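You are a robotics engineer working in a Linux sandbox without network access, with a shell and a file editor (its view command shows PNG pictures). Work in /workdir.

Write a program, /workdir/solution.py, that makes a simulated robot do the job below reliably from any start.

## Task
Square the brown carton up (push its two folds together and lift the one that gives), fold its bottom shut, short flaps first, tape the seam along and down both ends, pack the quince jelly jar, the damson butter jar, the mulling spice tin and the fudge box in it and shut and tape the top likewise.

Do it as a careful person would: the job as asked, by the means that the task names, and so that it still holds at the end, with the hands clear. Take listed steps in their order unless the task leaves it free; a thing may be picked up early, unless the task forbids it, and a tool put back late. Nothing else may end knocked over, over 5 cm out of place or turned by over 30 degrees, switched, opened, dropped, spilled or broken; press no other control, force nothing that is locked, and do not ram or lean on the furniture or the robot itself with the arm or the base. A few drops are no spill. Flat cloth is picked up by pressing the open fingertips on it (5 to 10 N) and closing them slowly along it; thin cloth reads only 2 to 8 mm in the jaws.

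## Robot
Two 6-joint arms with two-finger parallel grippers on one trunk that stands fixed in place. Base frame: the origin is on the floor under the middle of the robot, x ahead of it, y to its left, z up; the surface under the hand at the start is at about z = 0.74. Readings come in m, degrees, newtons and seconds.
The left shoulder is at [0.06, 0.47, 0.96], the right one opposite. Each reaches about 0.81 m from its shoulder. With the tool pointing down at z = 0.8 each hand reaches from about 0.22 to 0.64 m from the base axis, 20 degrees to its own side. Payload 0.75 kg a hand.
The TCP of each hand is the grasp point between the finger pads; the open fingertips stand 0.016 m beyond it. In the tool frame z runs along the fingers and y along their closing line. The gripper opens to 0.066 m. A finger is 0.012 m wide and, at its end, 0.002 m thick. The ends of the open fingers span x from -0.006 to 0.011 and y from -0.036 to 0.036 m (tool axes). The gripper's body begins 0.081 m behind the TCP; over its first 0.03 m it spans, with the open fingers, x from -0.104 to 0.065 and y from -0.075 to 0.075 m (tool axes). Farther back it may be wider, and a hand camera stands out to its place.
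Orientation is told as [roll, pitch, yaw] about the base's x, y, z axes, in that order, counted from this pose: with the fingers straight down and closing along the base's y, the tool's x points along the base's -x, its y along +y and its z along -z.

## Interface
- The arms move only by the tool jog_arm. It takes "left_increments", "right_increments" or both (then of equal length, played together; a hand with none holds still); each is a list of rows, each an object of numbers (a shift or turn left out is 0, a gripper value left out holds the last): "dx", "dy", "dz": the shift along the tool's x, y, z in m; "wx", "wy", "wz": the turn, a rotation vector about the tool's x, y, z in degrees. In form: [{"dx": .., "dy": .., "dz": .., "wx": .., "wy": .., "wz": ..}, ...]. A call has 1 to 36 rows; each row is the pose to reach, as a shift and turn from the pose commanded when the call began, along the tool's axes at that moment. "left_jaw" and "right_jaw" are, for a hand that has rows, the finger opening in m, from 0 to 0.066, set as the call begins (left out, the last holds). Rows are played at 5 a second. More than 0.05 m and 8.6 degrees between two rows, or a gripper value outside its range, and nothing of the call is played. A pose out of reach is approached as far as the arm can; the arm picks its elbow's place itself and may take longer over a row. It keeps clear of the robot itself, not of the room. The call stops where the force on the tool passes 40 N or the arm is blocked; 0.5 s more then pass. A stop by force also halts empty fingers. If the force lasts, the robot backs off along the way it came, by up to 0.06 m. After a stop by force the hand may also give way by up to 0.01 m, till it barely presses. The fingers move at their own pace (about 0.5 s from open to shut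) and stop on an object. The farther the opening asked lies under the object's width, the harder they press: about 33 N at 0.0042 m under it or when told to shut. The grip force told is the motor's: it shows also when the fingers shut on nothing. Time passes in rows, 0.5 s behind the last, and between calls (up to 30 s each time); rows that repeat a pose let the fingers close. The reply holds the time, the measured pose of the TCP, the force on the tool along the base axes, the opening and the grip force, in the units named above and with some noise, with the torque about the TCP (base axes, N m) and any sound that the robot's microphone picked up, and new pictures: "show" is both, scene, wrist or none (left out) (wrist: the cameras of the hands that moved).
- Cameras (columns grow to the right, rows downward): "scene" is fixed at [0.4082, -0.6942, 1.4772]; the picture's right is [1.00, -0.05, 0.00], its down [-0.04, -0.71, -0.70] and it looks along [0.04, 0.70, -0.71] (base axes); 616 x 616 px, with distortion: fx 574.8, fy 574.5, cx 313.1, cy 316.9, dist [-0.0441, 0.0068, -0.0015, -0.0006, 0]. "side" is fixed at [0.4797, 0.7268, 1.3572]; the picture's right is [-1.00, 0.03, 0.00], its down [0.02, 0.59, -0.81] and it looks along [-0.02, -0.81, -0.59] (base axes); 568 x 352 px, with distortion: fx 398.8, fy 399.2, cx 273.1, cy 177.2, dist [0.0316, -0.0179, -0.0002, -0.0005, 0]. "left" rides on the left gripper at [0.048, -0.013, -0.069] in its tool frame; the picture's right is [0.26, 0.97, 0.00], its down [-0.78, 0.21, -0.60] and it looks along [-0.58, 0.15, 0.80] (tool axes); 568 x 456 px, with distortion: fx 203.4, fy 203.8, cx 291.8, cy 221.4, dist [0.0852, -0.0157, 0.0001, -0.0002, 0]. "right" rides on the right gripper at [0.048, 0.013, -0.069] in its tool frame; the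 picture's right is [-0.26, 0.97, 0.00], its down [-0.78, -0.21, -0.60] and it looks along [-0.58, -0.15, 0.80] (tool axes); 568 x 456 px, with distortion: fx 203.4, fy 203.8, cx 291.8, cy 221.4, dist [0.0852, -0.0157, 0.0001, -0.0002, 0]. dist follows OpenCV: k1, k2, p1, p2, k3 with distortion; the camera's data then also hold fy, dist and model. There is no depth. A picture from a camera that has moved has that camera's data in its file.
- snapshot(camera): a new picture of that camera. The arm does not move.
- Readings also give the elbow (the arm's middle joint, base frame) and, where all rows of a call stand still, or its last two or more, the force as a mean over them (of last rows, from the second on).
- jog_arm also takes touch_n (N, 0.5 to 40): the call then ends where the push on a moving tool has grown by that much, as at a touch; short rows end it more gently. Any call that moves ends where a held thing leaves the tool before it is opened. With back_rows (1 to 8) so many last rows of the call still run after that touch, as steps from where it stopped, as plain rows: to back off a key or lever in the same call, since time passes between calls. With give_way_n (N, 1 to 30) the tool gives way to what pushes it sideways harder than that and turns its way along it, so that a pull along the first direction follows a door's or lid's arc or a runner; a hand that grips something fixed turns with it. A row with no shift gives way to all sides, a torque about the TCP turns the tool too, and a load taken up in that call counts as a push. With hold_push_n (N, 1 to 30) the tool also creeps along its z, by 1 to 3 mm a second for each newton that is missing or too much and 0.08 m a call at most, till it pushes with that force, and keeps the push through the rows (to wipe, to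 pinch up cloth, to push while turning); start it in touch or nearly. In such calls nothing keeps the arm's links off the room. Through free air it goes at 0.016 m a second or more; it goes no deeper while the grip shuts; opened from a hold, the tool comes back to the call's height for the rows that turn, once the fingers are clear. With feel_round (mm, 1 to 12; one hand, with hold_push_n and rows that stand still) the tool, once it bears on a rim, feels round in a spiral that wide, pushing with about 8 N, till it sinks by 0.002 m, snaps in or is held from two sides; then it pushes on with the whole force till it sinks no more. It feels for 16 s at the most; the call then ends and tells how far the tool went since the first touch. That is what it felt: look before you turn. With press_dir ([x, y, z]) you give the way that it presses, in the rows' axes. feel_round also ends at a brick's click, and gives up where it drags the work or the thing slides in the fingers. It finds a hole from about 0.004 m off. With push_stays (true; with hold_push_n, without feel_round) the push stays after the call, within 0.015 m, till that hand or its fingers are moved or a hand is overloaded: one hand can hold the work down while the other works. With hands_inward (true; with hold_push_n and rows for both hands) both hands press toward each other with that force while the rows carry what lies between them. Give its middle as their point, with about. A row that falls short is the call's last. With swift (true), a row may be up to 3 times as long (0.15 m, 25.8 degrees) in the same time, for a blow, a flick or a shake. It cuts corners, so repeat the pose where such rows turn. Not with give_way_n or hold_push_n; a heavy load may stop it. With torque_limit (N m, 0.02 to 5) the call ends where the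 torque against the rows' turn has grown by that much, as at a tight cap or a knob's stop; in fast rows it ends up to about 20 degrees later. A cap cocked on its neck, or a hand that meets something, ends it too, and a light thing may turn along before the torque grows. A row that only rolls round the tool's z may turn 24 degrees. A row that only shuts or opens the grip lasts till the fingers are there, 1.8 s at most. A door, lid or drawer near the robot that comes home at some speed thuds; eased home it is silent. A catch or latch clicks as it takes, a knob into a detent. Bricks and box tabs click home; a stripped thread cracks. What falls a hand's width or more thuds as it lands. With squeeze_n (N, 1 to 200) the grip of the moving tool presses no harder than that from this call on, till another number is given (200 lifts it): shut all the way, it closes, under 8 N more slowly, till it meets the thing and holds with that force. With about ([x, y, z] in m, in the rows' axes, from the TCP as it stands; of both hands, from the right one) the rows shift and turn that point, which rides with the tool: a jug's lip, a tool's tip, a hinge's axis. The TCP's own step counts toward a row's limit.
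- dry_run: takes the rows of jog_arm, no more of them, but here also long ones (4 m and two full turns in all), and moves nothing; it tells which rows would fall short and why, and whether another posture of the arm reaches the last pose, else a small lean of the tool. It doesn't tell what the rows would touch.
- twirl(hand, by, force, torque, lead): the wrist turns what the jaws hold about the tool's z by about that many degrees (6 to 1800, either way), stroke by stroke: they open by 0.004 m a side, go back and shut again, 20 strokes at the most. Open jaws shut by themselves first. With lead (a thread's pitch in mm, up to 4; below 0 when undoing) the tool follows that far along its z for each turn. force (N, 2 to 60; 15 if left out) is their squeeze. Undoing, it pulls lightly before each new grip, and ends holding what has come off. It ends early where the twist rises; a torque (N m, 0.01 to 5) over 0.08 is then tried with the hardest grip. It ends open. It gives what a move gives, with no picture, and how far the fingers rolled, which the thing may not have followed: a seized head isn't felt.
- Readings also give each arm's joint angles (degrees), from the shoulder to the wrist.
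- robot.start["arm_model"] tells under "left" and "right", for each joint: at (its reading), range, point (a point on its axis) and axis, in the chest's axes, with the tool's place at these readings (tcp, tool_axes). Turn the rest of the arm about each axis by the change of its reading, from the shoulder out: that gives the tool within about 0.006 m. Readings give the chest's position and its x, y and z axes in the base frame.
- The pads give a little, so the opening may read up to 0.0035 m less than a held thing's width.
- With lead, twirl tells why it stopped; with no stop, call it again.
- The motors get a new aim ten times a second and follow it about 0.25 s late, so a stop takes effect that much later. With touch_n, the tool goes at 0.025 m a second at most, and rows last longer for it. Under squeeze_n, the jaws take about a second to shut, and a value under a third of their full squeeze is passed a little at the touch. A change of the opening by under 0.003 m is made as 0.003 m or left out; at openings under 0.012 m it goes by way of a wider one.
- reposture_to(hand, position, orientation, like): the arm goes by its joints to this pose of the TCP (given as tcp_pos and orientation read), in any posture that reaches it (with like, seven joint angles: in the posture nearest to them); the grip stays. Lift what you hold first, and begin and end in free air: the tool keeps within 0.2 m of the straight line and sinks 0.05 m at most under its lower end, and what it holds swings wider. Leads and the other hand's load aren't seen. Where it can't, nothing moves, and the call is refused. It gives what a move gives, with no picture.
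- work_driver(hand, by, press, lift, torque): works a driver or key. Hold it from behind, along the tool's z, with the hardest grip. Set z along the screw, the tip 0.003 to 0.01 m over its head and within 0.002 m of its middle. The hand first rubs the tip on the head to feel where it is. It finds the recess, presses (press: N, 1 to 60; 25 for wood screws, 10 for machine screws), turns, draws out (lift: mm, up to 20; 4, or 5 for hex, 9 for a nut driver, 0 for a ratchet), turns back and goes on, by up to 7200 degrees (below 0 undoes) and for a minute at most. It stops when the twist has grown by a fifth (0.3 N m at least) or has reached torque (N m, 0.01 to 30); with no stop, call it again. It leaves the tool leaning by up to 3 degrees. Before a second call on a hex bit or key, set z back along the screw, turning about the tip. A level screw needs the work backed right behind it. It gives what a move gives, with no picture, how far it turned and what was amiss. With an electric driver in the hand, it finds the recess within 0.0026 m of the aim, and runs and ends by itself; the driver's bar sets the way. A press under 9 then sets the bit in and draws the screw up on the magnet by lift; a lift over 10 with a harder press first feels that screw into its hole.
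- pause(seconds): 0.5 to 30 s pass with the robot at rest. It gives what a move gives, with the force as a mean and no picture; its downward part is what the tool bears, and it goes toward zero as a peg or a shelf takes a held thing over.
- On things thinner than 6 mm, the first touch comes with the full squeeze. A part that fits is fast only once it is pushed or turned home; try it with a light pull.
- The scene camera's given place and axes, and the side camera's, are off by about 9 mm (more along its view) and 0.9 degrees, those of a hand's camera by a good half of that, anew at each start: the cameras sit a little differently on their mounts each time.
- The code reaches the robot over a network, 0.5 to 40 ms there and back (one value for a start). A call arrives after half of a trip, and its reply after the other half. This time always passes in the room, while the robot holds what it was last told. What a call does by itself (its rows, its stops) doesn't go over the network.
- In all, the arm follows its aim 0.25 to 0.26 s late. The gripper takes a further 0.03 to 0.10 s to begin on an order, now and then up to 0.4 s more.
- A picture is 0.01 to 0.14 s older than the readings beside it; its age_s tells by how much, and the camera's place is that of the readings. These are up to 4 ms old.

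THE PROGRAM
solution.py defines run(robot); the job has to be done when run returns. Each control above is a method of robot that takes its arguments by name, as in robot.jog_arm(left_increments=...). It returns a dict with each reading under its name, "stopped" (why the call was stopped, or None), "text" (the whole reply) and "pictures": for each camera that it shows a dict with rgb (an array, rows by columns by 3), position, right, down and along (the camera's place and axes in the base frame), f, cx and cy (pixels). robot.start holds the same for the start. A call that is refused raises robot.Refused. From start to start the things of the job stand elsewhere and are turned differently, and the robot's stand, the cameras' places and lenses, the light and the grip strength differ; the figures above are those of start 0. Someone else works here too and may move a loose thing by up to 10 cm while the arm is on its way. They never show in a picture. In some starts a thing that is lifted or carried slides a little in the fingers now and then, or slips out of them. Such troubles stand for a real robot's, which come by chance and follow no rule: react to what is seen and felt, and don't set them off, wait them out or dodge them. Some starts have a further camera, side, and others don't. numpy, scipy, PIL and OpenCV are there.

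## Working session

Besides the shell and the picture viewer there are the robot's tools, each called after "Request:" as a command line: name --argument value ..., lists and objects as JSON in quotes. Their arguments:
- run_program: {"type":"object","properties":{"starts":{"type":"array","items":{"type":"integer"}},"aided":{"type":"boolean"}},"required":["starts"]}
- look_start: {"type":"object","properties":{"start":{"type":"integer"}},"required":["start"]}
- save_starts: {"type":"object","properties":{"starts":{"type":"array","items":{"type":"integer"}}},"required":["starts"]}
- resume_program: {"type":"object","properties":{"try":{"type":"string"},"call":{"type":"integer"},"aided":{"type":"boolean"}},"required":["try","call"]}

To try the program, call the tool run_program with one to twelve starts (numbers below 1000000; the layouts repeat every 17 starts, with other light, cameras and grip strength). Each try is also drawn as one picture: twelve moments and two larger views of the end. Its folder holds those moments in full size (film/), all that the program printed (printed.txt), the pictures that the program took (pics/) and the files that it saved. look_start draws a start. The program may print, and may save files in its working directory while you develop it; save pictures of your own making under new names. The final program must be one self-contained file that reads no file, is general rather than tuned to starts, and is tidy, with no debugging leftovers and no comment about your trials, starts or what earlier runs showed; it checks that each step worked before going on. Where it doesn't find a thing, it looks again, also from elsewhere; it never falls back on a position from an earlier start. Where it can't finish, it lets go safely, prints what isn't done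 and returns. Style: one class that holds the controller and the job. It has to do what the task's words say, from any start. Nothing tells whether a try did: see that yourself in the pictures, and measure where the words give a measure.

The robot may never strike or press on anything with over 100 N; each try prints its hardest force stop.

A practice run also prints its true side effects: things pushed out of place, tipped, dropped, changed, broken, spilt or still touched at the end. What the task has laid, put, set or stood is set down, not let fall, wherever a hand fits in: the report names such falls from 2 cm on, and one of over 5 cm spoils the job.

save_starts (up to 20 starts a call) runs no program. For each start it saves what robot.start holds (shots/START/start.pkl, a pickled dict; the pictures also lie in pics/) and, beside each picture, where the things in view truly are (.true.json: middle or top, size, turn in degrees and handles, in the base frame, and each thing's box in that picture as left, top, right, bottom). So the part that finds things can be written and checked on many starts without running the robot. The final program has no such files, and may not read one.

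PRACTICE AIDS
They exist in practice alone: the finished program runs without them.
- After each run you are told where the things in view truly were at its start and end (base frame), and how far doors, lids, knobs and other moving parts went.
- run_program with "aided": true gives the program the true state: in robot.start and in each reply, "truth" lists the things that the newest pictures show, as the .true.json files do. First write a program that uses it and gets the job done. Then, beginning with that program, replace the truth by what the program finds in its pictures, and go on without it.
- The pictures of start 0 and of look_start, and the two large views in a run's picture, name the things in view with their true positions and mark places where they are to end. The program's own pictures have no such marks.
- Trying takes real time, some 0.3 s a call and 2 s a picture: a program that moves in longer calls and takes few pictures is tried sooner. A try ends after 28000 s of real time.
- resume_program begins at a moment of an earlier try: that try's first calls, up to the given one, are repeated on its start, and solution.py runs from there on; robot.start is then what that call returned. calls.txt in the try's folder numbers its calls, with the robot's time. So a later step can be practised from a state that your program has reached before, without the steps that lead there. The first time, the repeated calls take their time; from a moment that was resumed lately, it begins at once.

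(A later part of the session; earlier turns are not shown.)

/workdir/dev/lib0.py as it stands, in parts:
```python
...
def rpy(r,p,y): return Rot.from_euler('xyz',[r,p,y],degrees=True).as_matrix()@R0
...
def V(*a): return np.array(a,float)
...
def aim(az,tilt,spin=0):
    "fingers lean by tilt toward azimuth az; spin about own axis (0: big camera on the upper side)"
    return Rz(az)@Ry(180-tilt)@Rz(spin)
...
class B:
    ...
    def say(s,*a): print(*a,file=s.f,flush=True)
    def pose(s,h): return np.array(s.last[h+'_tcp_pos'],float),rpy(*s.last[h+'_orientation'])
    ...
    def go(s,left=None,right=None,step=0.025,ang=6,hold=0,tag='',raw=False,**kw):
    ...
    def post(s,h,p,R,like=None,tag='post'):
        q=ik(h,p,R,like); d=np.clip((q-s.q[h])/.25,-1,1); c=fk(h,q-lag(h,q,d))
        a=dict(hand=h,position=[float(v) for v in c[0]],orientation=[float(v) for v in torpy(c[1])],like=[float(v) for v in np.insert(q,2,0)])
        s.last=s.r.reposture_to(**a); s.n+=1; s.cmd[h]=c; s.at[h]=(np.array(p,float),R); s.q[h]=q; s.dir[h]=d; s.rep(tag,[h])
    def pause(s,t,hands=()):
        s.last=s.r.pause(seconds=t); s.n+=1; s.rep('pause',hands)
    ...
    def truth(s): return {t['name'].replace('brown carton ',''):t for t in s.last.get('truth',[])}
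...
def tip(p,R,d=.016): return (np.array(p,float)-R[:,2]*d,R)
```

```bash
cd /workdir/dev; cat mk.sh; cat fake.py; cat mont.py; ls -t e*.py | head -3; cat $(ls -t e*.py | head -1)
```

```text
#!/bin/bash
cat > /workdir/solution.py <<EOT
import sys; sys.path.insert(0,'/workdir/dev')
from lib0 import *
$(cat $1)
def run(robot):
    b=B(robot,globals().get('PREV'))
    try: main(b)
    finally: b.done()
EOT
"offline reach check of solution.py with an ideal robot"
import sys,runpy,os,copy; sys.path.insert(0,'/workdir/dev')
from lib0 import *
import lib0
class Fake:
    class Refused(Exception): pass
    def __init__(s,prev):
        if prev:
            lg=[e for e in pickle.load(open(f'/workdir/runs/{prev[0]}/log.pkl','rb')) if e['n']<=prev[1]]
            s.start=copy.deepcopy(lg[-1]['L']); s.cmd=dict(lg[-1]['cmd'])
        else:
            k=sys.argv[1] if len(sys.argv)>1 else '0'
            s.start=pickle.load(open(f'/workdir/shots/{k}/start.pkl','rb')); lg=[]
            s.start['truth']=json.load(open(f'/workdir/shots/{k}/pics/000_scene.true.json'))['things']
            s.cmd={h:(np.array(s.start[h+'_tcp_pos']),R0) for h in H}
        s.L={k:v for k,v in s.start.items() if k!='pictures'}; s.L['text']=''; s.t0=s.L['time']
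    def rep(s,dt):
        s.L=dict(s.L); s.L['time']=round(s.L['time']+dt,1)
        for h in H:
            s.L[h+'_tcp_pos']=list(s.cmd[h][0]); s.L[h+'_orientation']=list(torpy(s.cmd[h][1]))
            q=ik(h,*s.cmd[h],q6(s.L,h))
            if q is not None: s.L[h+'_joint angles']=list(np.insert(q,2,0))
        return s.L
    def jog_arm(s,**a):
        for h in H:
            if h+'_increments' not in a: continue
            p,R=s.cmd[h]; pp,pR=p,R; n=len(a[h+'_increments'])
            for r in a[h+'_increments']:
                q=p+R@V(r['dx'],r['dy'],r['dz']); Q=R@rv([r['wx'],r['wy'],r['wz']])
                assert np.linalg.norm(q-pp)<.05 and np.linalg.norm(torv(pR.T@Q))<8.6,('row too long',q-pp,torv(pR.T@Q))
                pp,pR=q,Q
            s.cmd[h]=(pp,pR)
        return s.rep(n*.2+.55)
    def reposture_to(s,hand,position,orientation,like=None):
        s.cmd[hand]=(np.array(position),rpy(*orientation)); s.L[hand+'_joint angles']=like
        assert margin(np.array(like)[[0,1,3,4,5,6]])>0,like
        return s.rep(2.5)
    def pause(s,seconds): return s.rep(seconds)
    def snapshot(s,camera): return {'pictures':{camera:{}}}
os.makedirs('/tmp/fk',exist_ok=True); os.chdir('/tmp/fk')
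g=runpy.run_path('/workdir/solution.py'); r=Fake(g.get('PREV')); g['run'](r); print('ok, sim s',round(r.L['time']-r.t0))
import sys,glob,os
from PIL import Image, ImageDraw
def mont(fs,out='/tmp/m.png',n=None,w=None):
    n=n or (1 if len(fs)==1 else 2 if len(fs)<=4 else 3 if len(fs)<=9 else 4)
    w=w or min(1500//n,900)
    ims=[Image.open(f).convert('RGB') for f in fs]
    ims=[im.resize((w,int(im.height*w/im.width)),Image.LANCZOS) for im in ims]
    rows=[ims[i:i+n] for i in range(0,len(ims),n)]
    M=Image.new('RGB',(w*n,sum(max(i.height for i in r) for r in rows))); y=0;k=0
    for r in rows:
        for j,im in enumerate(r):
            d=ImageDraw.Draw(im); d.rectangle((0,0,150,12),fill=0); d.text((2,0),os.path.basename(fs[k]),fill=(255,255,0)); k+=1
            M.paste(im,(j*w,y))
        y+=max(i.height for i in r)
    M.save(out)
if __name__=='__main__':
    a=sys.argv[1:]; n=w=None
    if a and a[0].startswith('n='): n=int(a.pop(0)[2:])
    if a and a[0].startswith('w='): w=int(a.pop(0)[2:])
    if not a or not a[0].endswith('.png'):
        d=sorted(glob.glob('/workdir/runs/*'),key=os.path.getmtime)[-1]
        fs=[f for f in sorted(glob.glob(d+'/pics/*.png')) if not os.path.basename(f).startswith('000')]
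        if a: fs=[f for f in fs if any(x in os.path.basename(f) for x in a)]
    else: fs=a
    print(len(fs)); fs and mont(fs,n=n,w=w)
e8.py
e7.py
e6.py
def main(b):
    fake='Fake' in str(b.r)
    def T(): return b.truth()['brown carton']['centre'][:2]
    def ang():
        t=b.truth()
        return t['left wall']['now'] if 'left wall' in t else t['right wall']['now']
    def lowz(R,w):
        return -min((R@V(x,y,0))[2] for x in (-.006,.008) for y in (-w/2,w/2))
    def attempt(RL,wl,RR,wr,first=False,c=.024):
        cx,cy=T(); yl=cy+.113; yr=cy-.263
        zl=.74+lowz(RL,wl); zr=.74+lowz(RR,wr)
        L=lambda dy,dz: tip((cx,yl+.004+dy,zl+dz),RL)
        def Rr(a,c,dz=0): return tip((cx,yl-(.376+.004-c)*np.cos(np.radians(a)),zr+dz+.376*np.sin(np.radians(a))),RR)
        if first: b.post('left',*L(.02,.06)); b.post('right',*Rr(0,-.02,.06))
        b.go(left=[L(.02,.03),L(.015,-.002)],right=[Rr(0,-.02,.03),Rr(0,-.015,-.002)],left_jaw=wl,right_jaw=wr,ang=7.5)
        b.go(left=L(-.005,-.002),right=Rr(0,c,-.002),step=.012)
        for a in (3,7,12,17):
            b.go(right=Rr(a,c),left=b.at['left'],step=.012,tag=f'a={a}')
            if ang()>4: return True,Rr
        b.go(right=[Rr(8,c),Rr(0,c*.5),Rr(0,-.02)])
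        return False,Rr
    def flatten(RR):
        cx,cy=T()
        b.go(right=[(b.at['right'][0]+V(0,-.04,0),RR),tip((cx,cy-.29,.89),RR),tip((cx,cy-.1,.89),RR),tip((cx,cy-.11,.8),RR),tip((cx,cy-.13,.748),RR),tip((cx,cy-.14,.8),RR),tip((cx,cy-.28,.8),RR)],left=(b.at['left'][0]+V(0,.02,.01),b.at['left'][1]),tag='flatten')
    Vs=[(aim(-90,35),.05,aim(90,25),.04),(aim(-90,18),.05,aim(90,25),.04),(aim(-90,18),.05,aim(90,12),.04),(aim(-90,18),.05,aim(90,38),.04),(aim(-90,48),.05,aim(90,25),.04),(rpy(-30,0,0),0,aim(90,25),.04),(rpy(-30,0,0),0,aim(90,12),.04)]
    res=[]
    for i,v in enumerate(Vs):
        b.say('=== variant',i)
        ok,_=attempt(*v,first=i==0); res.append(ok)
        if ok and i<len(Vs)-1: flatten(v[2])
    b.say(res)
```

View /workdir/start0/pics/000_scene.png

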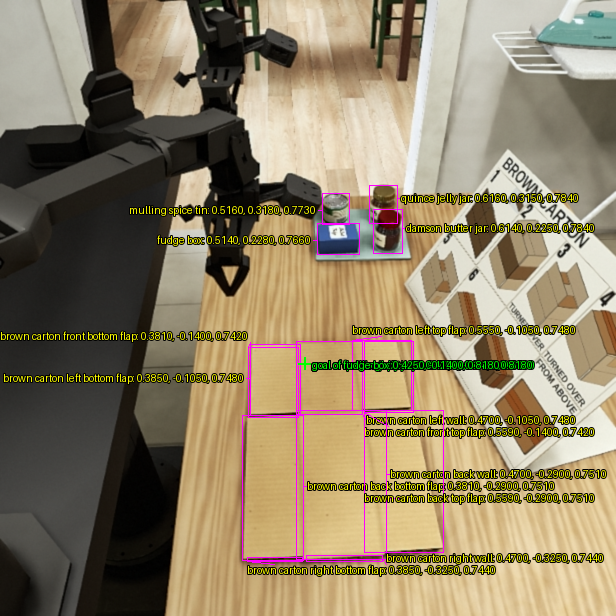

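```bash
cd /workdir; python3 -c "
import json
d=json.load(open('shots/0/pics/000_scene.true.json'))
for t in d['things']: print(t)
print({k:v for k,v in d.items() if k!='things'})
"; cat runs/005_start0/out.txt | cut -c1-220 | head -70; cat dev/e3.py
```

```text
{'name': 'brown carton', 'centre': [0.47, -0.14, 0.742], 'size': [0.22, 0.101, 0.004], 'yaw': -90.0, 'tilt': 0, 'foot_top_z': [0.74, 0.743]}
{'name': 'quince jelly jar', 'centre': [0.616, 0.315, 0.784], 'size': [0.054, 0.054, 0.072], 'yaw': -86.0, 'tilt': 0, 'foot_top_z': [0.748, 0.82], 'box': [369, 185, 397, 223]}
{'name': 'brown carton inside', 'top': [0.425, -0.14, 0.818], 'size': [0.208, 0.138], 'yaw': -90.0}
{'name': 'damson butter jar', 'centre': [0.614, 0.225, 0.784], 'size': [0.054, 0.054, 0.072], 'yaw': -86.0, 'tilt': 0, 'foot_top_z': [0.748, 0.82], 'box': [373, 209, 402, 253]}
{'name': 'mulling spice tin', 'centre': [0.516, 0.318, 0.773], 'size': [0.052, 0.052, 0.05], 'yaw': -100.0, 'tilt': 0, 'foot_top_z': [0.748, 0.798], 'box': [322, 193, 349, 224]}
{'name': 'fudge box', 'centre': [0.514, 0.228, 0.766], 'size': [0.052, 0.078, 0.036], 'yaw': -89.0, 'tilt': 0, 'foot_top_z': [0.748, 0.784], 'box': [317, 223, 359, 254]}
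{'name': 'brown carton left bottom flap', 'centre': [0.385, -0.105, 0.748], 'handles': [[0.355, -0.129, 0.749]], 'moves': 'turns', 'axis': [0.0, -1.0, 0.03], 'pivot': [0.423, -0.105, 0.748], 'now': 0.0, 'shut_open': [90.0, 0.0], 'box': [250, 344, 300, 415]}
{'name': 'brown carton front bottom flap', 'centre': [0.381, -0.14, 0.742], 'handles': [[0.351, -0.104, 0.742]], 'moves': 'turns', 'axis': [0.0, 1.0, 0.0], 'pivot': [0.419, -0.14, 0.742], 'now': 0.0, 'shut_open': [90.0, 0.0], 'box': [248, 347, 298, 417]}
{'name': 'brown carton left wall', 'centre': [0.47, -0.105, 0.748], 'moves': 'turns', 'axis': [-1.0, 0.0, 0.0], 'pivot': [0.47, -0.18, 0.749], 'now': 2.0, 'shut_open': [90.0, 0.0], 'box': [296, 341, 362, 414]}
{'name': 'brown carton back bottom flap', 'centre': [0.381, -0.29, 0.751], 'handles': [[0.351, -0.326, 0.751]], 'moves': 'turns', 'axis': [0.0, -1.0, 0.0], 'pivot': [0.419, -0.29, 0.751], 'now': 0.0, 'shut_open': [90.0, 0.0], 'box': [242, 415, 303, 560]}
{'name': 'brown carton left top flap', 'centre': [0.555, -0.105, 0.748], 'handles': [[0.585, -0.105, 0.748]], 'moves': 'turns', 'axis': [0.0, 1.0, -0.03], 'pivot': [0.517, -0.105, 0.748], 'now': 0.0, 'shut_open': [90.0, 0.0], 'box': [352, 340, 411, 410]}
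{'name': 'brown carton front top flap', 'centre': [0.559, -0.14, 0.742], 'handles': [[0.589, -0.14, 0.742]], 'moves': 'turns', 'axis': [0.0, -1.0, 0.0], 'pivot': [0.521, -0.14, 0.742], 'now': 0.0, 'shut_open': [90.0, 0.0], 'box': [364, 341, 413, 412]}
{'name': 'brown carton back wall', 'centre': [0.47, -0.29, 0.751], 'moves': 'turns', 'axis': [-1.0, 0.0, 0.0], 'pivot': [0.47, -0.4, 0.749], 'now': 178.0, 'shut_open': [90.0, 0.0], 'box': [296, 410, 386, 559]}
{'name': 'brown carton right bottom flap', 'centre': [0.385, -0.325, 0.744], 'handles': [[0.355, -0.301, 0.744]], 'moves': 'turns', 'axis': [0.0, 1.0, -0.03], 'pivot': [0.423, -0.325, 0.744], 'now': -0.0, 'shut_open': [90.0, 0.0], 'box': [247, 557, 302, 561]}
{'name': 'brown carton right wall', 'centre': [0.47, -0.325, 0.744], 'moves': 'turns', 'axis': [-1.0, 0.0, 0.0], 'pivot': [0.47, -0.25, 0.743], 'now': 2.0, 'shut_open': [90.0, 0.0], 'box': [306, 555, 382, 561]}
{'name': 'brown carton back top flap', 'centre': [0.559, -0.29, 0.751], 'handles': [[0.589, -0.29, 0.751]], 'moves': 'turns', 'axis': [0.0, 1.0, 0.0], 'pivot': [0.521, -0.29, 0.751], 'now': 0.0, 'shut_open': [90.0, 0.0], 'box': [364, 410, 443, 552]}
{'time_s': 0.0}
[1] post t=2.3  C[0.47, -0.14, 0.742] yaw -90.0 tilt 0 bb=0 bw=178 fb=0 ft=0 lb=0 lt=0 lw=2 rb=-0 
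   l p=[0.47  0.01  0.864] e=[-1  0  1] er=[0.1 0.1 0. ] F=[-17  13   1] w=0.0661 g=0 q=[ 40  45  65  34  51 -67]
[2] post t=5.1  C[0.47, -0.14, 0.742] yaw -90.0 tilt 0 bb=0 bt=0 bw=178 lb=0 lt=0 lw=2 rb=-0 rt=-0 rw=2 G[0.543, -0.572, 0.769] yaw -13.0 tilt 0 
   r p=[ 0.471 -0.438  0.864] e=[ 1 -1 -1] er=[-0.3  0.2 -0.1] F=[14 -2 -4] w=0.0661 g=0 q=[  -7   22  103   28   62 -112]
[3]  t=6.5  C[0.47, -0.14, 0.742] yaw -90.0 tilt 0 bt=0 bw=178 fb=0 ft=0 lb=0 lt=0 lw=2 rb=-0 rt=-0 rw=2 
   l p=[ 0.47  -0.002  0.784] e=[ 0 -1  1] er=[0.1 0.1 0.1] F=[-14  14   5] w=0.0499 g=0 q=[ 41  54  63  38  45 -72]
   r p=[ 0.47  -0.429  0.786] e=[ 0 -2  2] er=[-0.2 -0.5  0.2] F=[ 3 -2  5] w=0.0499 g=0 q=[  -6   31  106   33   50 -119]
[4]  t=7.6  C[0.47, -0.14, 0.742] yaw -90.0 tilt 0 bb=0 bt=0 bw=178 fb=0 lb=0 lt=0 lw=2 rb=-0 rt=-0 rw=2 
   l p=[ 0.471 -0.002  0.769] e=[ 1 -1  1] er=[-0.1 -0.2 -0.1] F=[-14  12   6] w=0.0499 g=0 q=[ 41  56  63  39  43 -74]
   r p=[ 0.469 -0.428  0.769] e=[-1 -1  0] er=[-0.2 -0.2  0.2] F=[-2  0  6] w=0.0499 g=0 q=[  -6   33  106   34   49 -120]
[5]  t=8.8  C[0.47, -0.14, 0.742] yaw -90.0 tilt 0 bb=0 bt=0 bw=178 fb=0 lb=0 lt=0 lw=2 rb=-0 rt=-0 rw=2 
   l p=[ 0.471 -0.002  0.763] e=[ 1 -1  2] er=[-0.  -0.2 -0.1] F=[-13  12   5] w=0.0499 g=0 q=[ 41  57  63  39  43 -74]
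   r p=[ 0.468 -0.427  0.763] e=[-2  0  0] er=[-0.1 -0.1  0.2] F=[-4 -1  6] w=0.0499 g=0 q=[  -6   34  106   34   48 -121]
[6]  t=9.9  C[0.47, -0.14, 0.742] yaw -90.0 tilt 0 bb=0 bt=0 bw=178 fb=0 lb=0 lt=0 lw=2 rb=-0 rt=-0 rw=2 
   l p=[ 0.472 -0.003  0.762] e=[ 2 -2  7] er=[-0.3 -0.5 -0.2] F=[-13  13   9] w=0.0502 g=0 q=[ 41  57  63  40  42 -75]
   r p=[ 0.468 -0.427  0.757] e=[-2  0  1] er=[-0.1 -0.2  0.2] F=[-4  0  5] w=0.0499 g=0 q=[  -6   35  106   35   47 -122]
[7]  t=11.9  C[0.47, -0.14, 0.742] yaw -90.0 tilt 0 bb=0 bt=0 bw=178 ft=0 lb=0 lt=0 lw=2 rb=-0 rt=-0 rw=2 
   l p=[ 0.477 -0.018  0.762] e=[7 3 7] er=[-0.4 -0.7  0.4] F=[-16  18   9] w=0.0499 g=0 q=[ 42  60  57  37  44 -71]
   r p=[ 0.47  -0.41   0.758] e=[-1 -3  1] er=[-0.1  0.1 -0.1] F=[-2 -3  3] w=0.0499 g=0 q=[  -3   35  106   35   47 -120]
[8]  t=13.5  C[0.47, -0.139, 0.742] yaw -90.0 tilt 0 bb=0 bt=0 bw=178 ft=0 lb=0 lt=0 lw=2 rb=-0 rt=-0 rw=2 
   l p=[ 0.478 -0.018  0.762] e=[8 3 7] er=[-0.3 -0.7  0.3] F=[-13  18   9] w=0.0499 g=0 q=[ 42  60  57  37  44 -71]
   r p=[ 0.472 -0.409  0.757] e=[  2 -12   1] er=[-0.6 -0.4 -0.2] F=[  0 -11   3] w=0.0493 g=0 q=[  -3   35  106   35   46 -119]
[9] 5 t=14.4  C[0.47, -0.139, 0.744] yaw -90.0 tilt 1 bb=0 bt=0 bw=178 ft=0 lb=0 lt=0 lw=2 rb=-0 rt=-0 rw=2 
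   l p=[ 0.478 -0.018  0.762] e=[8 3 7] er=[-0.3 -0.7  0.3] F=[-12  17  10] w=0.0502 g=1 q=[ 42  60  57  37  44 -71]
   r p=[ 0.472 -0.408  0.768] e=[  2 -13  -2] er=[-1.  -0.5  0.1] F=[ 11 -11  -8] w=0.0499 g=0 q=[  -3   33  106   34   47 -118]
[10] 10 t=15.6  C[0.47, -0.139, 0.747] yaw -90.0 tilt 3 bb=0 bt=0 bw=178 ft=0 lb=0 lt=0 lw=2 rb=-0 rt=-0 rw=2 
   l p=[ 0.478 -0.018  0.762] e=[8 3 7] er=[-0.3 -0.7  0.2] F=[-12  16  10] w=0.0502 g=1 q=[ 42  60  57  37  44 -71]
   r p=[ 0.471 -0.407  0.779] e=[  1 -14  -3] er=[-1.1 -0.6  0.2] F=[ 10 -12  -8] w=0.0499 g=0 q=[  -2   32  106   33   48 -116]
[11] 20 t=17.1  C[0.471, -0.138, 0.754] yaw -90.0 tilt 6 bb=0 bt=0 bw=178 ft=0 lb=0 lt=0 lw=2 rb=-0 rt=-0 rw=2 
   l p=[ 0.478 -0.017  0.762] e=[8 4 7] er=[-0.2 -0.7  0.2] F=[-10  16  11] w=0.0505 g=1 q=[ 42  60  57  37  44 -71]
   r p=[ 0.47  -0.405  0.802] e=[  0 -18  -3] er=[-1.3 -0.2  0. ] F=[  1 -12  -7] w=0.0499 g=0 q=[  -2   28  106   31   51 -113]
[12] 40 t=19.5  C[0.471, -0.139, 0.742] yaw -90.0 tilt 0 bb=0 bt=0 bw=142 ft=0 lb=0 lt=0 lw=38 rb=-0 rt=-0 rw=38 
   l p=[ 0.478 -0.016  0.762] e=[8 4 7] er=[-0.1 -0.7  0.2] F=[-8 16 11] w=0.0505 g=2 q=[ 42  60  57  37  44 -71]
   r p=[ 0.474 -0.376  0.848] e=[  4 -14   1] er=[-1.2 -1.   0.1] F=[ -2 -10  -3] w=0.0499 g=0 q=[   2   23  104   30   55 -106]
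[13] 60 t=21.8  C[0.471, -0.14, 0.742] yaw -90.0 tilt 0 bb=0 bt=0 bw=121 ft=0 lb=0 lt=0 lw=60 rb=-0 rt=-0 rw=60 
   l p=[ 0.48  -0.015  0.762] e=[10  5  7] er=[-0.1 -0.7  0.3] F=[-5 14 10] w=0.0499 g=0 q=[ 42  60  57  37  44 -71]
   r p=[ 0.475 -0.335  0.884] e=[ 5 -9  7] er=[-0.6 -1.5 -0.4] F=[-2 -9  2] w=0.0499 g=0 q=[  7  20 102  29  57 -98]
[14] 80 t=24.2  C[0.471, -0.141, 0.742] yaw -91.0 tilt 0 bb=0 bt=0 bw=99 ft=0 lb=0 lt=0 lw=81 rb=-0 rt=-0 rw=81 
   l p=[ 0.48  -0.015  0.762] e=[10  5  7] er=[-0.2 -0.6  0.6] F=[-5 11 10] w=0.0499 g=0 q=[ 42  60  56  37  44 -71]
   r p=[ 0.474 -0.284  0.904] e=[ 4 -3 11] er=[ 0.2 -1.6 -0.2] F=[-11  -6   5] w=0.0499 g=0 q=[ 14  19  98  29  58 -91]
[15] 90 t=25.7  C[0.474, -0.141, 0.742] yaw -90.0 tilt 0 bb=0 bt=0 bw=96 ft=0 lb=0 lt=0 lw=84 rb=-0 rt=-0 rw=84 
   l p=[ 0.482 -0.014  0.762] e=[12  6  7] er=[-0.5 -0.7  0.8] F=[-5 16  9] w=0.0499 g=0 q=[ 41  60  56  38  44 -71]
   r p=[ 0.478 -0.275  0.906] e=[  8 -18  10] er=[-0.8 -1.6 -0.4] F=[-19 -21  15] w=0.051 g=4 q=[ 15  20  96  27  58 -88]
[16] pause t=28.4  C[0.474, -0.14, 0.742] yaw -90.0 tilt 0 bb=0 bt=0 bw=96 ft=0 lb=0 lt=0 lw=84 rb=-0 rt=-0 rw=84 
[17]  t=31.3  C[0.471, -0.147, 0.742] yaw -91.0 tilt 0 bb=0 bt=0 bw=147 fb=-0 ft=-0 lb=0 lt=0 lw=33 rt=-0 rw=33 
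   r p=[ 0.47  -0.347  0.962] e=[ 0  0 -2] er=[0.1 0.3 0.1] F=[ 1  1 -8] w=0.0499 g=0 q=[  5  14  95  26  71 -93]
[18] pause t=33.8  C[0.471, -0.147, 0.742] yaw -91.0 tilt 0 bb=0 bt=0 bw=147 fb=-0 ft=-0 lb=0 lt=0 lw=33 rt=-0 rw=33 
[19] pause t=39.3  C[0.471, -0.147, 0.742] yaw -91.0 tilt 0 bb=0 bt=0 bw=147 fb=-0 ft=-0 lb=0 lt=0 lw=33 rt=-0 rw=33 
188.95574760437012
def main(b):
    rng=np.random.default_rng(0)
    b.post('right',V(.4,-.3,.95),rpy(0,0,0))
    b.post('left',V(.35,.25,.98),rpy(0,0,0))
    b.pause(2,H)
    b.post('left',V(.35,.25,.98),rpy(0,0,0))
    for i in range(60):
        W={}
        for h,lo,hi in (('right',(.28,-.6,.87),(.52,-.12,1.05)),('left',(.28,.12,.9),(.5,.5,1.05))):
            while 1:
                p=rng.uniform(lo,hi); az=np.degrees(np.arctan2(*(p-SH[h])[1::-1]))
                R=aim(az+rng.uniform(-40,40),rng.uniform(-15,50),rng.uniform(-70,70))
                if i%3: 
                    p=b.cmd[h][0]+rng.normal(0,.015,3); R=b.cmd[h][1]@rv(rng.normal(0,3,3))
                if all(margin(ik(h,*w))>8 and ik(h,*w)[4]>20 for w in b.path(h,[(p,R)],.03,7)): break
            W[h]=(p,R)
        b.go(**W,hold=i%2*3)
        if i%10==9: b.pause(2,H)
```

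```bash
cd /workdir/dev; cat > e9.py <<'EOF'
def main(b):
    def T(): return b.truth()['brown carton']['centre'][:2]
    def ang():
        t=b.truth()
        return t['left wall']['now'] if 'left wall' in t else t['right wall']['now'] if 'right wall' in t else 180-t['back wall']['now']
    def err(h): return b.pose(h)[0]-b.at[h][0]
    def attempt(RL,wl,RR,wr,first=False):
        cx,cy=T(); yl=cy+.113; yr=cy-.263
        if first: b.post('left',*tip((cx,yl+.03,.8),RL)); b.post('right',*tip((cx,yr-.03,.8),RR))
        b.go(left=tip((cx,yl+.03,.775),RL),right=tip((cx,yr-.03,.775),RR),left_jaw=wl,right_jaw=wr,ang=7)
        z={}
        for h,y,R in (('left',yl+.025,RL),('right',yr-.025,RR)):
            b.go(**{h:tip((cx,y,.73),R)},step=.005,touch_n=4,tag='touch')
            z[h]=b.pose(h)[0][2]+R[2,2]*.016
        b.say(z)
        L=lambda dy,dz: tip((cx,yl+dy,z['left']+dz),RL)
        Rr=lambda dy,dz: tip((cx,yr+dy,z['right']+dz),RR)
        b.go(left=[L(.02,0),L(-.006,-.001)],right=[Rr(-.02,.002),Rr(-.012,.002)],step=.01)
        c=-.012
        for i in range(8):
            c+=.006; b.go(right=Rr(c,.002),left=b.at['left'],tag=f'c={c:.3f}')
            if err('right')[1]<-.008: break
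        for dz in (.008,.016):
            b.go(right=Rr(c,dz),left=b.at['left'],step=.006,tag=f'lift={dz}')
            if ang()>4: return 1,b.last['right_wrist_force'][1]
        for i in range(5):
            F=b.last['right_wrist_force'][1]
            if F<-28: break
            c+=.005; dz+=.003; b.go(right=Rr(c,dz),left=b.at['left'],tag=f'c={c:.3f}')
            if ang()>4: return 2,F
        return 0,F
    def reset(RR):
        cx,cy=T(); p=b.at['right'][0]
        b.go(right=[(p+V(0,-.03,-.008),RR),(p+V(0,-.05,.0),RR)],left=(b.at['left'][0]+V(0,.03,.02),b.at['left'][1]),step=.012,tag='release')
        if ang()>2.5:
            b.go(right=[tip((cx,cy-.29,.86),RR),tip((cx,cy-.13,.86),RR),tip((cx,cy-.13,.8),RR),tip((cx,cy-.15,.746),RR),tip((cx,cy-.15,.8),RR),tip((cx,cy-.29,.8),RR)],tag='flatten')
    Vs=[(rpy(-30,0,0),0,aim(90,22),.04),(rpy(-30,0,0),0,rpy(18,0,0),0),(rpy(-15,0,0),0,aim(90,10),.04),(aim(-90,15),.04,aim(90,22),.04),(aim(-90,35),.05,aim(90,25),.04),(rpy(-42,0,0),0,aim(90,30),.04)]
    res=[]
    for i,v in enumerate(Vs):
        b.say('=== variant',i)
        res.append(attempt(*v,first=i==0)); b.say('RES',res[-1],ang()); reset(v[2])
    b.say(res)
EOF
./mk.sh e9.py; python3 fake.py 0
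```

```text
Traceback (most recent call last):
  File "/workdir/dev/fake.py", line 41, in <module>
    g=runpy.run_path('/workdir/solution.py'); r=Fake(g.get('PREV')); g['run'](r); print('ok, sim s',round(r.L['time']-r.t0))
                                                                     ~~~~~~~~^^^
  File "/workdir/solution.py", line 47, in run
    try: main(b)
         ~~~~^^^
  File "/workdir/solution.py", line 43, in main
    res.append(attempt(*v,first=i==0)); b.say('RES',res[-1],ang()); reset(v[2])
               ~~~~~~~^^^^^^^^^^^^^^^
  File "/workdir/solution.py", line 20, in attempt
    b.go(left=[L(.02,0),L(-.006,-.001)],right=[Rr(-.02,.002),Rr(-.012,.002)],step=.01)
    ~~~~^^^^^^^^^^^^^^^^^^^^^^^^^^^^^^^^^^^^^^^^^^^^^^^^^^^^^^^^^^^^^^^^^^^^^^^^^^^^^^
  File "/workdir/dev/lib0.py", line 105, in go
    if margin(q2)<0: raise RuntimeError(f'{h} out of reach {p} {torpy(R)} {q2}')
                     ^^^^^^^^^^^^^^^^^^^^^^^^^^^^^^^^^^^^^^^^^^^^^^^^^^^^^^^^^^^
RuntimeError: left out of reach [ 0.47   -0.0202  0.7562] [-15.   0.   0.] [46.9242 72.2133 26.5826 10.8111 70.4557 44.2585]
```

```bash
cd /workdir; python3 -c "
import json,glob,pickle
for k in range(17):
    D={}
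    for f in glob.glob(f'shots/{k}/pics/*.true.json'):
        for t in json.load(open(f))['things']: D[t['name']]=t
    g=lambda n:next((f\"({t['centre'][0]:.2f},{t['centre'][1]:.2f}) {t.get('yaw',0):4.0f}\" for m,t in D.items() if n==m or n in m and n!='brown carton'),'-')
    s=pickle.load(open(f'shots/{k}/start.pkl','rb'))
    print(k,'C',g('brown carton'),'| board',g('board'),'| gun',g('gun'),'| leaf',g('leaflet'),'| gloves',g('glove'),'| cams',[c for c in s['pictures'] if c not in('left','right')], [round(v,2) for v in s['pictures']['scene']['position']])
"
```

```text
0 C (0.47,-0.14)  -90 | board - | gun - | leaf - | gloves - | cams ['scene', 'side'] [np.float64(0.41), np.float64(-0.69), np.float64(1.48)]
1 C (0.42,-0.14)  -90 | board (0.41,0.27)  -90 | gun - | leaf - | gloves - | cams ['scene', 'side'] [np.float64(0.15), np.float64(-0.78), np.float64(1.38)]
2 C (0.47,-0.19)  -90 | board (0.47,0.22)  148 | gun - | leaf - | gloves - | cams ['scene', 'side'] [np.float64(0.3), np.float64(-0.72), np.float64(1.48)]
3 C (0.37,-0.19)  -90 | board (0.43,0.22)   76 | gun - | leaf (0.69,-0.17)  -90 | gloves - | cams ['scene', 'side'] [np.float64(-0.19), np.float64(0.71), np.float64(2.24)]
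4 C (0.37,-0.04)  -90 | board (0.40,0.31)  -85 | gun - | leaf (0.70,-0.01) -107 | gloves - | cams ['scene', 'side'] [np.float64(0.11), np.float64(1.07), np.float64(1.54)]
5 C (0.42,-0.14)  -90 | board (0.48,0.25) -102 | gun - | leaf - | gloves - | cams ['scene', 'side'] [np.float64(0.26), np.float64(0.72), np.float64(1.35)]
6 C (0.37,-0.14)  -90 | board - | gun - | leaf - | gloves - | cams ['scene', 'side'] [np.float64(0.32), np.float64(-0.73), np.float64(1.45)]
7 C (0.47,-0.09)  -90 | board (0.51,0.32) -107 | gun - | leaf - | gloves - | cams ['scene', 'side'] [np.float64(0.31), np.float64(-0.68), np.float64(1.42)]
8 C (0.42,-0.14)  -90 | board - | gun - | leaf - | gloves - | cams ['scene', 'side'] [np.float64(0.17), np.float64(-0.71), np.float64(1.41)]
9 C (0.37,-0.19)  -90 | board (0.38,0.19)   93 | gun - | leaf - | gloves - | cams ['scene', 'side'] [np.float64(0.24), np.float64(-0.76), np.float64(1.51)]
10 C (0.37,-0.24)  -90 | board (0.35,0.17) -121 | gun - | leaf - | gloves - | cams ['scene', 'side'] [np.float64(0.32), np.float64(-0.86), np.float64(1.42)]
11 C (0.42,-0.04)  -90 | board (0.39,0.36)  170 | gun - | leaf - | gloves - | cams ['scene', 'side'] [np.float64(0.36), np.float64(-0.64), np.float64(1.42)]
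12 C (0.37,-0.19)  -90 | board (0.39,0.20)  101 | gun - | leaf (0.69,-0.23)  -98 | gloves - | cams ['scene', 'side'] [np.float64(0.59), np.float64(-0.55), np.float64(1.62)]
13 C (0.37,-0.24)  -90 | board (0.45,0.15)  -95 | gun - | leaf (0.64,-0.18)  -89 | gloves - | cams ['scene', 'side'] [np.float64(-0.12), np.float64(0.44), np.float64(1.91)]
14 C (0.47,-0.14)  -90 | board (0.45,0.25)   88 | gun - | leaf - | gloves - | cams ['scene', 'side'] [np.float64(0.23), np.float64(-0.76), np.float64(1.36)]
15 C (0.37,-0.09)  -90 | board (0.50,0.31)   85 | gun - | leaf - | gloves - | cams ['scene', 'side'] [np.float64(0.22), np.float64(-0.61), np.float64(1.48)]
16 C (0.37,-0.19)  -90 | board (0.40,0.13)  -90 | gun - | leaf - | gloves - | cams ['scene', 'side'] [np.float64(0.17), np.float64(-0.78), np.float64(1.4)]
```

```bash
cd /workdir/dev; python3 fake.py 1
```

```text
ok, sim s 139
```

Request:
run_program --starts '[1]' --aided true

```text
start 1: the program ran to its end; ended at 120 s after 122 calls; force stops 0; side effects: none; picture: runs/012_start1/film.png
truly, at the start (base frame, m): brown carton middle [0.42, -0.14, 0.742], turned -90.0 degrees; quince jelly jar middle [0.458, 0.311, 0.784], turned -84.0 degrees; brown carton inside top [0.375, -0.14, 0.818], turned -90.0 degrees; damson butter jar middle [0.459, 0.221, 0.784], turned -84.0 degrees; mulling spice tin middle [0.358, 0.31, 0.773], turned -98.0 degrees; fudge box middle [0.359, 0.22, 0.766], turned -87.0 degrees; brown carton left bottom flap middle [0.335, -0.105, 0.748], turned to 0.0 degrees (shut 90.0, open 0.0); brown carton front bottom flap middle [0.331, -0.14, 0.742], turned to 0.0 degrees (shut 90.0, open 0.0); preserves board middle [0.409, 0.265, 0.744], turned -90.0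 degrees; brown carton left wall middle [0.42, -0.105, 0.748], turned to 2.0 degrees (shut 90.0, open 0.0); brown carton back bottom flap middle [0.331, -0.29, 0.751], turned to 0.0 degrees (shut 90.0, open 0.0); brown carton right bottom flap middle [0.335, -0.325, 0.744], turned to -0.0 degrees (shut 90.0, open 0.0); brown carton back wall middle [0.42, -0.29, 0.751], turned to 178.0 degrees (shut 90.0, open 0.0); brown carton left top flap middle [0.505, -0.105, 0.748], turned to 0.0 degrees (shut 90.0, open 0.0); brown carton front top flap middle [0.509, -0.14, 0.742], turned to 0.0 degrees (shut 90.0, open 0.0); brown carton right wall middle [0.42, -0.325, 0.744], turned to 2.0 degrees (shut 90.0, open 0.0)
truly, at the end (base frame, m): brown carton middle [0.42, -0.14, 0.742], turned -90.0 degrees; quince jelly jar middle [0.458, 0.311, 0.784], turned -84.0 degrees; brown carton inside top [0.375, -0.14, 0.818], turned -90.0 degrees; damson butter jar middle [0.459, 0.221, 0.784], turned -84.0 degrees; mulling spice tin middle [0.358, 0.31, 0.773], turned -98.0 degrees; fudge box middle [0.359, 0.22, 0.766], turned -87.0 degrees; brown carton right wall middle [0.42, -0.325, 0.744], turned to 2.0 degrees (shut 90.0, open 0.0); brown carton left wall middle [0.42, -0.105, 0.748], turned to 2.0 degrees (shut 90.0, open 0.0); brown carton back wall middle [0.42, -0.29, 0.751], turned to 178.0 degrees (shut 90.0, open 0.0); brown carton right top flap middle [0.505, -0.325, 0.744], turned to -0.0 degrees (shut 90.0, open 0.0); brown carton right bottom flap middle [0.335, -0.325, 0.744], turned to -0.0 degrees (shut 90.0, open 0.0); brown carton left top flap middle [0.505, -0.105, 0.748], turned to 0.0 degrees (shut 90.0, open 0.0); brown carton left bottom flap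 middle [0.335, -0.105, 0.748], turned to 0.0 degrees (shut 90.0, open 0.0); brown carton back top flap middle [0.509, -0.29, 0.751], turned to 0.0 degrees (shut 90.0, open 0.0); brown carton back bottom flap middle [0.331, -0.29, 0.751], turned to 0.0 degrees (shut 90.0, open 0.0); brown carton front top flap middle [0.509, -0.14, 0.742], turned to 0.0 degrees (shut 90.0, open 0.0)
truly, parts that move: brown carton left bottom flap turns from 90 (shut) to 0 (open) degrees: 0 at the start, 0 to 0 on the way, 0 at the end; brown carton front bottom flap turns from 90 (shut) to 0 (open) degrees: 0 at the start, 0 to 0 on the way, 0 at the end; brown carton left wall turns from 90 (shut) to 0 (open) degrees: 2 at the start, 2 to 2 on the way, 2 at the end; brown carton back bottom flap turns from 90 (shut) to 0 (open) degrees: 0 at the start, 0 to 0 on the way, 0 at the end; brown carton right bottom flap turns from 90 (shut) to 0 (open) degrees: -0 at the start, -0 to -0 on the way, -0 at the end; brown carton back wall turns from 90 (shut) to 0 (open) degrees: 178 at the start, 178 to 178 on the way, 178 at the end; brown carton left top flap turns from 90 (shut) to 0 (open) degrees: 0 at the start, 0 to 0 on the way, 0 at the end; brown carton front top flap turns from 90 (shut) to 0 (open) degrees: 0 at the start, 0 to 0 on the way, 0 at the end
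```

```bash
cd /workdir; sed -e 's/ bb=[-0-9]*//; s/ bt=[-0-9]*//; s/ fb=[-0-9]*//; s/ ft=[-0-9]*//; s/ lb=[-0-9]*//; s/ lt=[-0-9]*//; s/ rb=[-0-9]*//; s/ rt=[-0-9]*//; s/ er=\[[^]]*\]//; s/ q=\[[^]]*\]//; s/ G\[.*//' runs/012_start1/out.txt | cut -c1-200 | head -75; tail -1 runs/012_start1/out.txt
```

```text
=== variant 0
[1] post t=1.8 W=5  C[0.42, -0.14, 0.742] yaw -90.0 tilt 0 bw=178 lw=2 rw=2 
   l p=[0.419 0.011 0.816] e=[-1  0  2] F=[-13  13   3] w=0.066 g=0
[2] post t=4.7 W=14  C[0.42, -0.14, 0.742] yaw -90.0 tilt 0 bw=178 lw=2 rw=2
   r p=[ 0.421 -0.439  0.816] e=[1 0 1] F=[4 0 6] w=0.066 g=0
[3]  t=5.8 W=17  C[0.42, -0.14, 0.742] yaw -90.0 tilt 0 bw=178 lw=2 rw=2
   l p=[0.422 0.009 0.792] e=[ 2 -2  3] F=[-1  1  5] w=0.0 g=25
   r p=[ 0.422 -0.44   0.791] e=[ 2 -1  1] F=[ 4 -1  5] w=0.0401 g=0
[4] touch t=6.9 W=21 stopped in row 3 (left hand): the force on the tool changed by as much as was asked; the commanded pose now lies on the row's line, as far along as the tool got C[0.42, -0.14, 0.7
   l p=[0.42  0.011 0.784] e=[ 0  5 40] F=[-2  1 -3] w=0.0 g=25
   > stopped in row 3 (left hand): the force on the tool changed by as much as was asked; the commanded pose now lies on the row's line, as far along as the tool got
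[5] touch t=8.0 W=24 stopped in row 3 (right hand): the force on the tool changed by as much as was asked; the commanded pose now lies on the row's line, as far along as the tool got C[0.42, -0.14, 0.
   r p=[ 0.421 -0.44   0.787] e=[ 1 -6 42] F=[-1  1 -3] w=0.0401 g=0
   > stopped in row 3 (right hand): the force on the tool changed by as much as was asked; the commanded pose now lies on the row's line, as far along as the tool got
{'left': np.float64(0.769843593539449), 'right': np.float64(0.7720650583269314)}
[6]  t=9.3 W=28  C[0.42, -0.14, 0.742] yaw -90.0 tilt 0 bw=178 lw=2 rw=2
   l p=[ 0.423 -0.028  0.8  ] e=[ 3 -3 17] F=[-13  16   4] w=0.0 g=26
   r p=[ 0.425 -0.422  0.797] e=[ 5 -1  8] F=[13 -3 -6] w=0.0401 g=0
[7] c=-0.006 t=10.1 W=30  C[0.42, -0.14, 0.742] yaw -90.0 tilt 0 bw=178 lw=2 rw=2 
   l p=[ 0.424 -0.028  0.8  ] e=[ 4 -3 17] F=[-14  17   3] w=0.0 g=26
   r p=[ 0.425 -0.416  0.797] e=[ 5 -1  8] F=[12 -1 -7] w=0.0401 g=0
[8] c=0.000 t=10.9 W=33  C[0.42, -0.14, 0.742] yaw -90.0 tilt 0 bw=178 lw=2 rw=2 
   l p=[ 0.424 -0.028  0.8  ] e=[ 4 -3 17] F=[-12  15   4] w=0.0 g=25
   r p=[ 0.425 -0.41   0.797] e=[ 5 -1  8] F=[12 -2 -6] w=0.0401 g=0
[9] c=0.006 t=11.6 W=36  C[0.42, -0.14, 0.742] yaw -90.0 tilt 0 bw=178 lw=2 rw=2 
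   l p=[ 0.424 -0.029  0.8  ] e=[ 4 -4 17] F=[-12  14   4] w=0.0 g=26
   r p=[ 0.425 -0.405  0.797] e=[ 5 -2  8] F=[12 -1 -5] w=0.0401 g=0
[10] c=0.012 t=12.3 W=38  C[0.42, -0.14, 0.742] yaw -90.0 tilt 0 bw=178 lw=2 rw=2 
   l p=[ 0.424 -0.029  0.8  ] e=[ 4 -4 17] F=[-10  14   3] w=0.0 g=26
   r p=[ 0.425 -0.398  0.798] e=[ 5 -1  9] F=[12  0 -5] w=0.0401 g=0
[11] c=0.018 t=13.0 W=40  C[0.42, -0.14, 0.742] yaw -90.0 tilt 0 bw=178 lw=2 rw=2 
   l p=[ 0.424 -0.029  0.8  ] e=[ 4 -4 17] F=[-12  13   3] w=0.0 g=25
   r p=[ 0.425 -0.392  0.798] e=[ 5 -1  9] F=[13 -2 -7] w=0.0401 g=0
[12] c=0.024 t=13.8 W=42  C[0.42, -0.14, 0.742] yaw -90.0 tilt 0 bw=178 lw=2 rw=2 
   l p=[ 0.424 -0.029  0.8  ] e=[ 4 -4 17] F=[-10  12   4] w=0.0 g=25
   r p=[ 0.424 -0.386  0.798] e=[ 5 -1  9] F=[ 8  0 -5] w=0.0401 g=0
[13] c=0.030 t=14.5 W=44  C[0.42, -0.14, 0.742] yaw -90.0 tilt 0 bw=178 lw=2 rw=2 
   l p=[ 0.424 -0.029  0.8  ] e=[ 4 -4 17] F=[-10  11   4] w=0.0 g=25
   r p=[ 0.424 -0.38   0.798] e=[ 5 -1  9] F=[ 7 -2 -5] w=0.0401 g=0
[14] c=0.036 t=15.2 W=46  C[0.42, -0.14, 0.742] yaw -90.0 tilt 0 bw=178 lw=2 rw=2 
   l p=[ 0.424 -0.029  0.8  ] e=[ 4 -4 17] F=[-10  10   4] w=0.0 g=26
   r p=[ 0.424 -0.374  0.798] e=[ 4 -1  9] F=[ 0  0 -3] w=0.0401 g=0
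[15] lift=0.008 t=16.1 W=48  C[0.42, -0.14, 0.742] yaw -90.0 tilt 0 bw=178 lw=2 rw=2 
   l p=[ 0.424 -0.029  0.8  ] e=[ 4 -4 17] F=[-8 10  2] w=0.0 g=25
   r p=[ 0.422 -0.374  0.801] e=[ 2 -1  6] F=[ 0  0 -9] w=0.0401 g=0
[16] lift=0.016 t=17.0 W=51  C[0.42, -0.14, 0.742] yaw -90.0 tilt 0 bw=178 lw=2 rw=2 
   l p=[ 0.424 -0.029  0.8  ] e=[ 4 -4 17] F=[-8  9  4] w=0.0 g=25
   r p=[ 0.423 -0.374  0.81 ] e=[ 3 -1  7] F=[-1  0 -8] w=0.0401 g=0
[17] c=0.041 t=17.7 W=53  C[0.42, -0.14, 0.742] yaw -90.0 tilt 0 bw=178 lw=2 rw=2 
   l p=[ 0.424 -0.029  0.8  ] e=[ 4 -4 17] F=[-8  9  3] w=0.0 g=25
   r p=[ 0.424 -0.37   0.814] e=[ 4 -2  8] F=[-3 -1 -9] w=0.0401 g=0
[18] c=0.046 t=18.5 W=56  C[0.42, -0.14, 0.742] yaw -90.0 tilt 0 bw=178 lw=2 rw=2 
   l p=[ 0.424 -0.03   0.8  ] e=[ 4 -4 17] F=[-7  8  3] w=0.0 g=25
   r p=[ 0.424 -0.364  0.816] e=[ 4 -1  8] F=[-3 -1 -9] w=0.0401 g=0
[19] c=0.051 t=19.2 W=58  C[0.42, -0.14, 0.742] yaw -90.0 tilt 0 bw=178 lw=2 rw=2 
   l p=[ 0.424 -0.03   0.799] e=[ 4 -4 17] F=[-8 10  4] w=0.0 g=26
   r p=[ 0.424 -0.36   0.82 ] e=[ 5 -2  8] F=[-2 -1 -8] w=0.0401 g=0
[20] c=0.056 t=19.9 W=59  C[0.42, -0.14, 0.742] yaw -90.0 tilt 0 bw=178 lw=2 rw=2 
   l p=[ 0.424 -0.03   0.8  ] e=[ 4 -5 17] F=[-7  7  2] w=0.0 g=25
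   r p=[ 0.424 -0.354  0.823] e=[ 4 -1  8] F=[-1 -1 -8] w=0.0401 g=0
[21] c=0.061 t=20.6 W=61  C[0.42, -0.14, 0.742] yaw -90.0 tilt 0 bw=178 lw=2 rw=2 
   l p=[ 0.424 -0.03   0.799] e=[ 4 -5 17] F=[-6  7  2] w=0.0 g=25
   r p=[ 0.424 -0.349  0.826] e=[ 4 -1  8] F=[-3  0 -8] w=0.0401 g=0
RES (0, -0.8) 2.0
[22] release t=22.1 W=65  C[0.42, -0.14, 0.742] yaw -90.0 tilt 0 bw=178 lw=2 rw=2 
   l p=[0.423 0.001 0.813] e=[ 3 -4 10] F=[ 15 -16  -5] w=0.0 g=25
   r p=[ 0.425 -0.398  0.827] e=[5 0 9] F=[12  1 -6] w=0.0401 g=0
=== variant 1
[23]  t=25.2 W=74  C[0.42, -0.14, 0.742] yaw -90.0 tilt 0 bw=178 lw=2 rw=2
   l p=[0.424 0.007 0.805] e=[ 4 -4 16] F=[ 2 -3  4] w=0.0 g=25
   r p=[ 0.426 -0.439  0.8  ] e=[ 6 -1 10] F=[-13   2   3] w=0.0 g=25
[24] touch t=26.2 W=76 stopped in row 2 (left hand): the force on the tool changed by as much as was asked; the commanded pose now lies on the row's line, as far along as the tool got C[0.42, -0.14, 0
   l p=[0.424 0.009 0.799] e=[ 4  3 55] F=[ 1 -1 -3] w=0.0 g=25
   > stopped in row 2 (left hand): the force on the tool changed by as much as was asked; the commanded pose now lies on the row's line, as far along as the tool got
[25] touch t=27.4 W=80 stopped in row 3 (right hand): the force on the tool changed by as much as was asked; the commanded pose now lies on the row's line, as far along as the tool got C[0.42, -0.14, 
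[(0, -0.8), (0, -1.0), (0, 0.2), (0, -1.1), (0, -0.1), (0, -1.0)]
```

```bash
cd /workdir/dev; python3 - <<'EOF'
s=open('lib0.py').read()
s=s.replace("    def pause(s,t,hands=()):","""    def err(s,h): return s.pose(h)[0]-s.at[h][0]
    def feel(s,step=.007,lag=.005,**W):
        "lower hands from the given poses till they lag; returns measured tip heights"
        z={}; s.go(**W,tag='over')
        for i in range(8):
            s.go(**{h:(s.at[h][0]-V(0,0,step),s.at[h][1]) for h in W if h not in z},tag='feel')
            for h in W:
                if h not in z and s.err(h)[2]>lag: z[h]=round(s.pose(h)[0][2]+s.at[h][1][2,2]*.016,4)
            if len(z)==len(W): break
        s.say('felt',z); return z
    def pause(s,t,hands=()):""")
open('lib0.py','w').write(s)
s=open('e9.py').read()
a=s.index("        z={}\n"); c=s.index("        b.say(z)\n")+len("        b.say(z)\n")
s=s[:a]+"        z=b.feel(left=tip((cx,yl+.025,.76),RL),right=tip((cx,yr-.025,.76),RR))\n        if fake: z=dict(left=.745,right=.745)\n"+s[c:]
s=s.replace("def main(b):\n","def main(b):\n    fake='Fake' in str(b.r)\n")
open('e9.py','w').write(s)
EOF
cat > sh.sh <<'EOF'
#!/bin/bash
# compact view of the newest run's log
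d=${D:-$(ls -td /workdir/runs/* | head -1)}
sed -e 's/ [bflr][bt]=-\?0\b//g; s/ er=\[[^]]*\]//; s/ W=[0-9]*//; s/ yaw -90.0 tilt 0//; s/ bw=[0-9]*//; s/  */ /g; s/\[ /[/g' $d/out.txt | { [ -z "$Q" ] && sed 's/ q=\[[^]]*\]//' || cat; } | { [ -z "$G" ] && sed 's/ G\[.*//' || cat; } | grep -v '^ > stopped' | awk '/^\[|^===|^RES|^felt/{printf "\n%s",$0;next}{printf " |%s",$0}' | cut -c1-${C:-260}
EOF
chmod +x sh.sh; sed -i 's/tip((cx,y,.73)/tip((cx,y,.74)/' e9.py; ./mk.sh e9.py; sed -i 's/for i in range(8):\n            s.go/XX/' lib0.py; python3 fake.py 1
```

```text
ok, sim s 150
```

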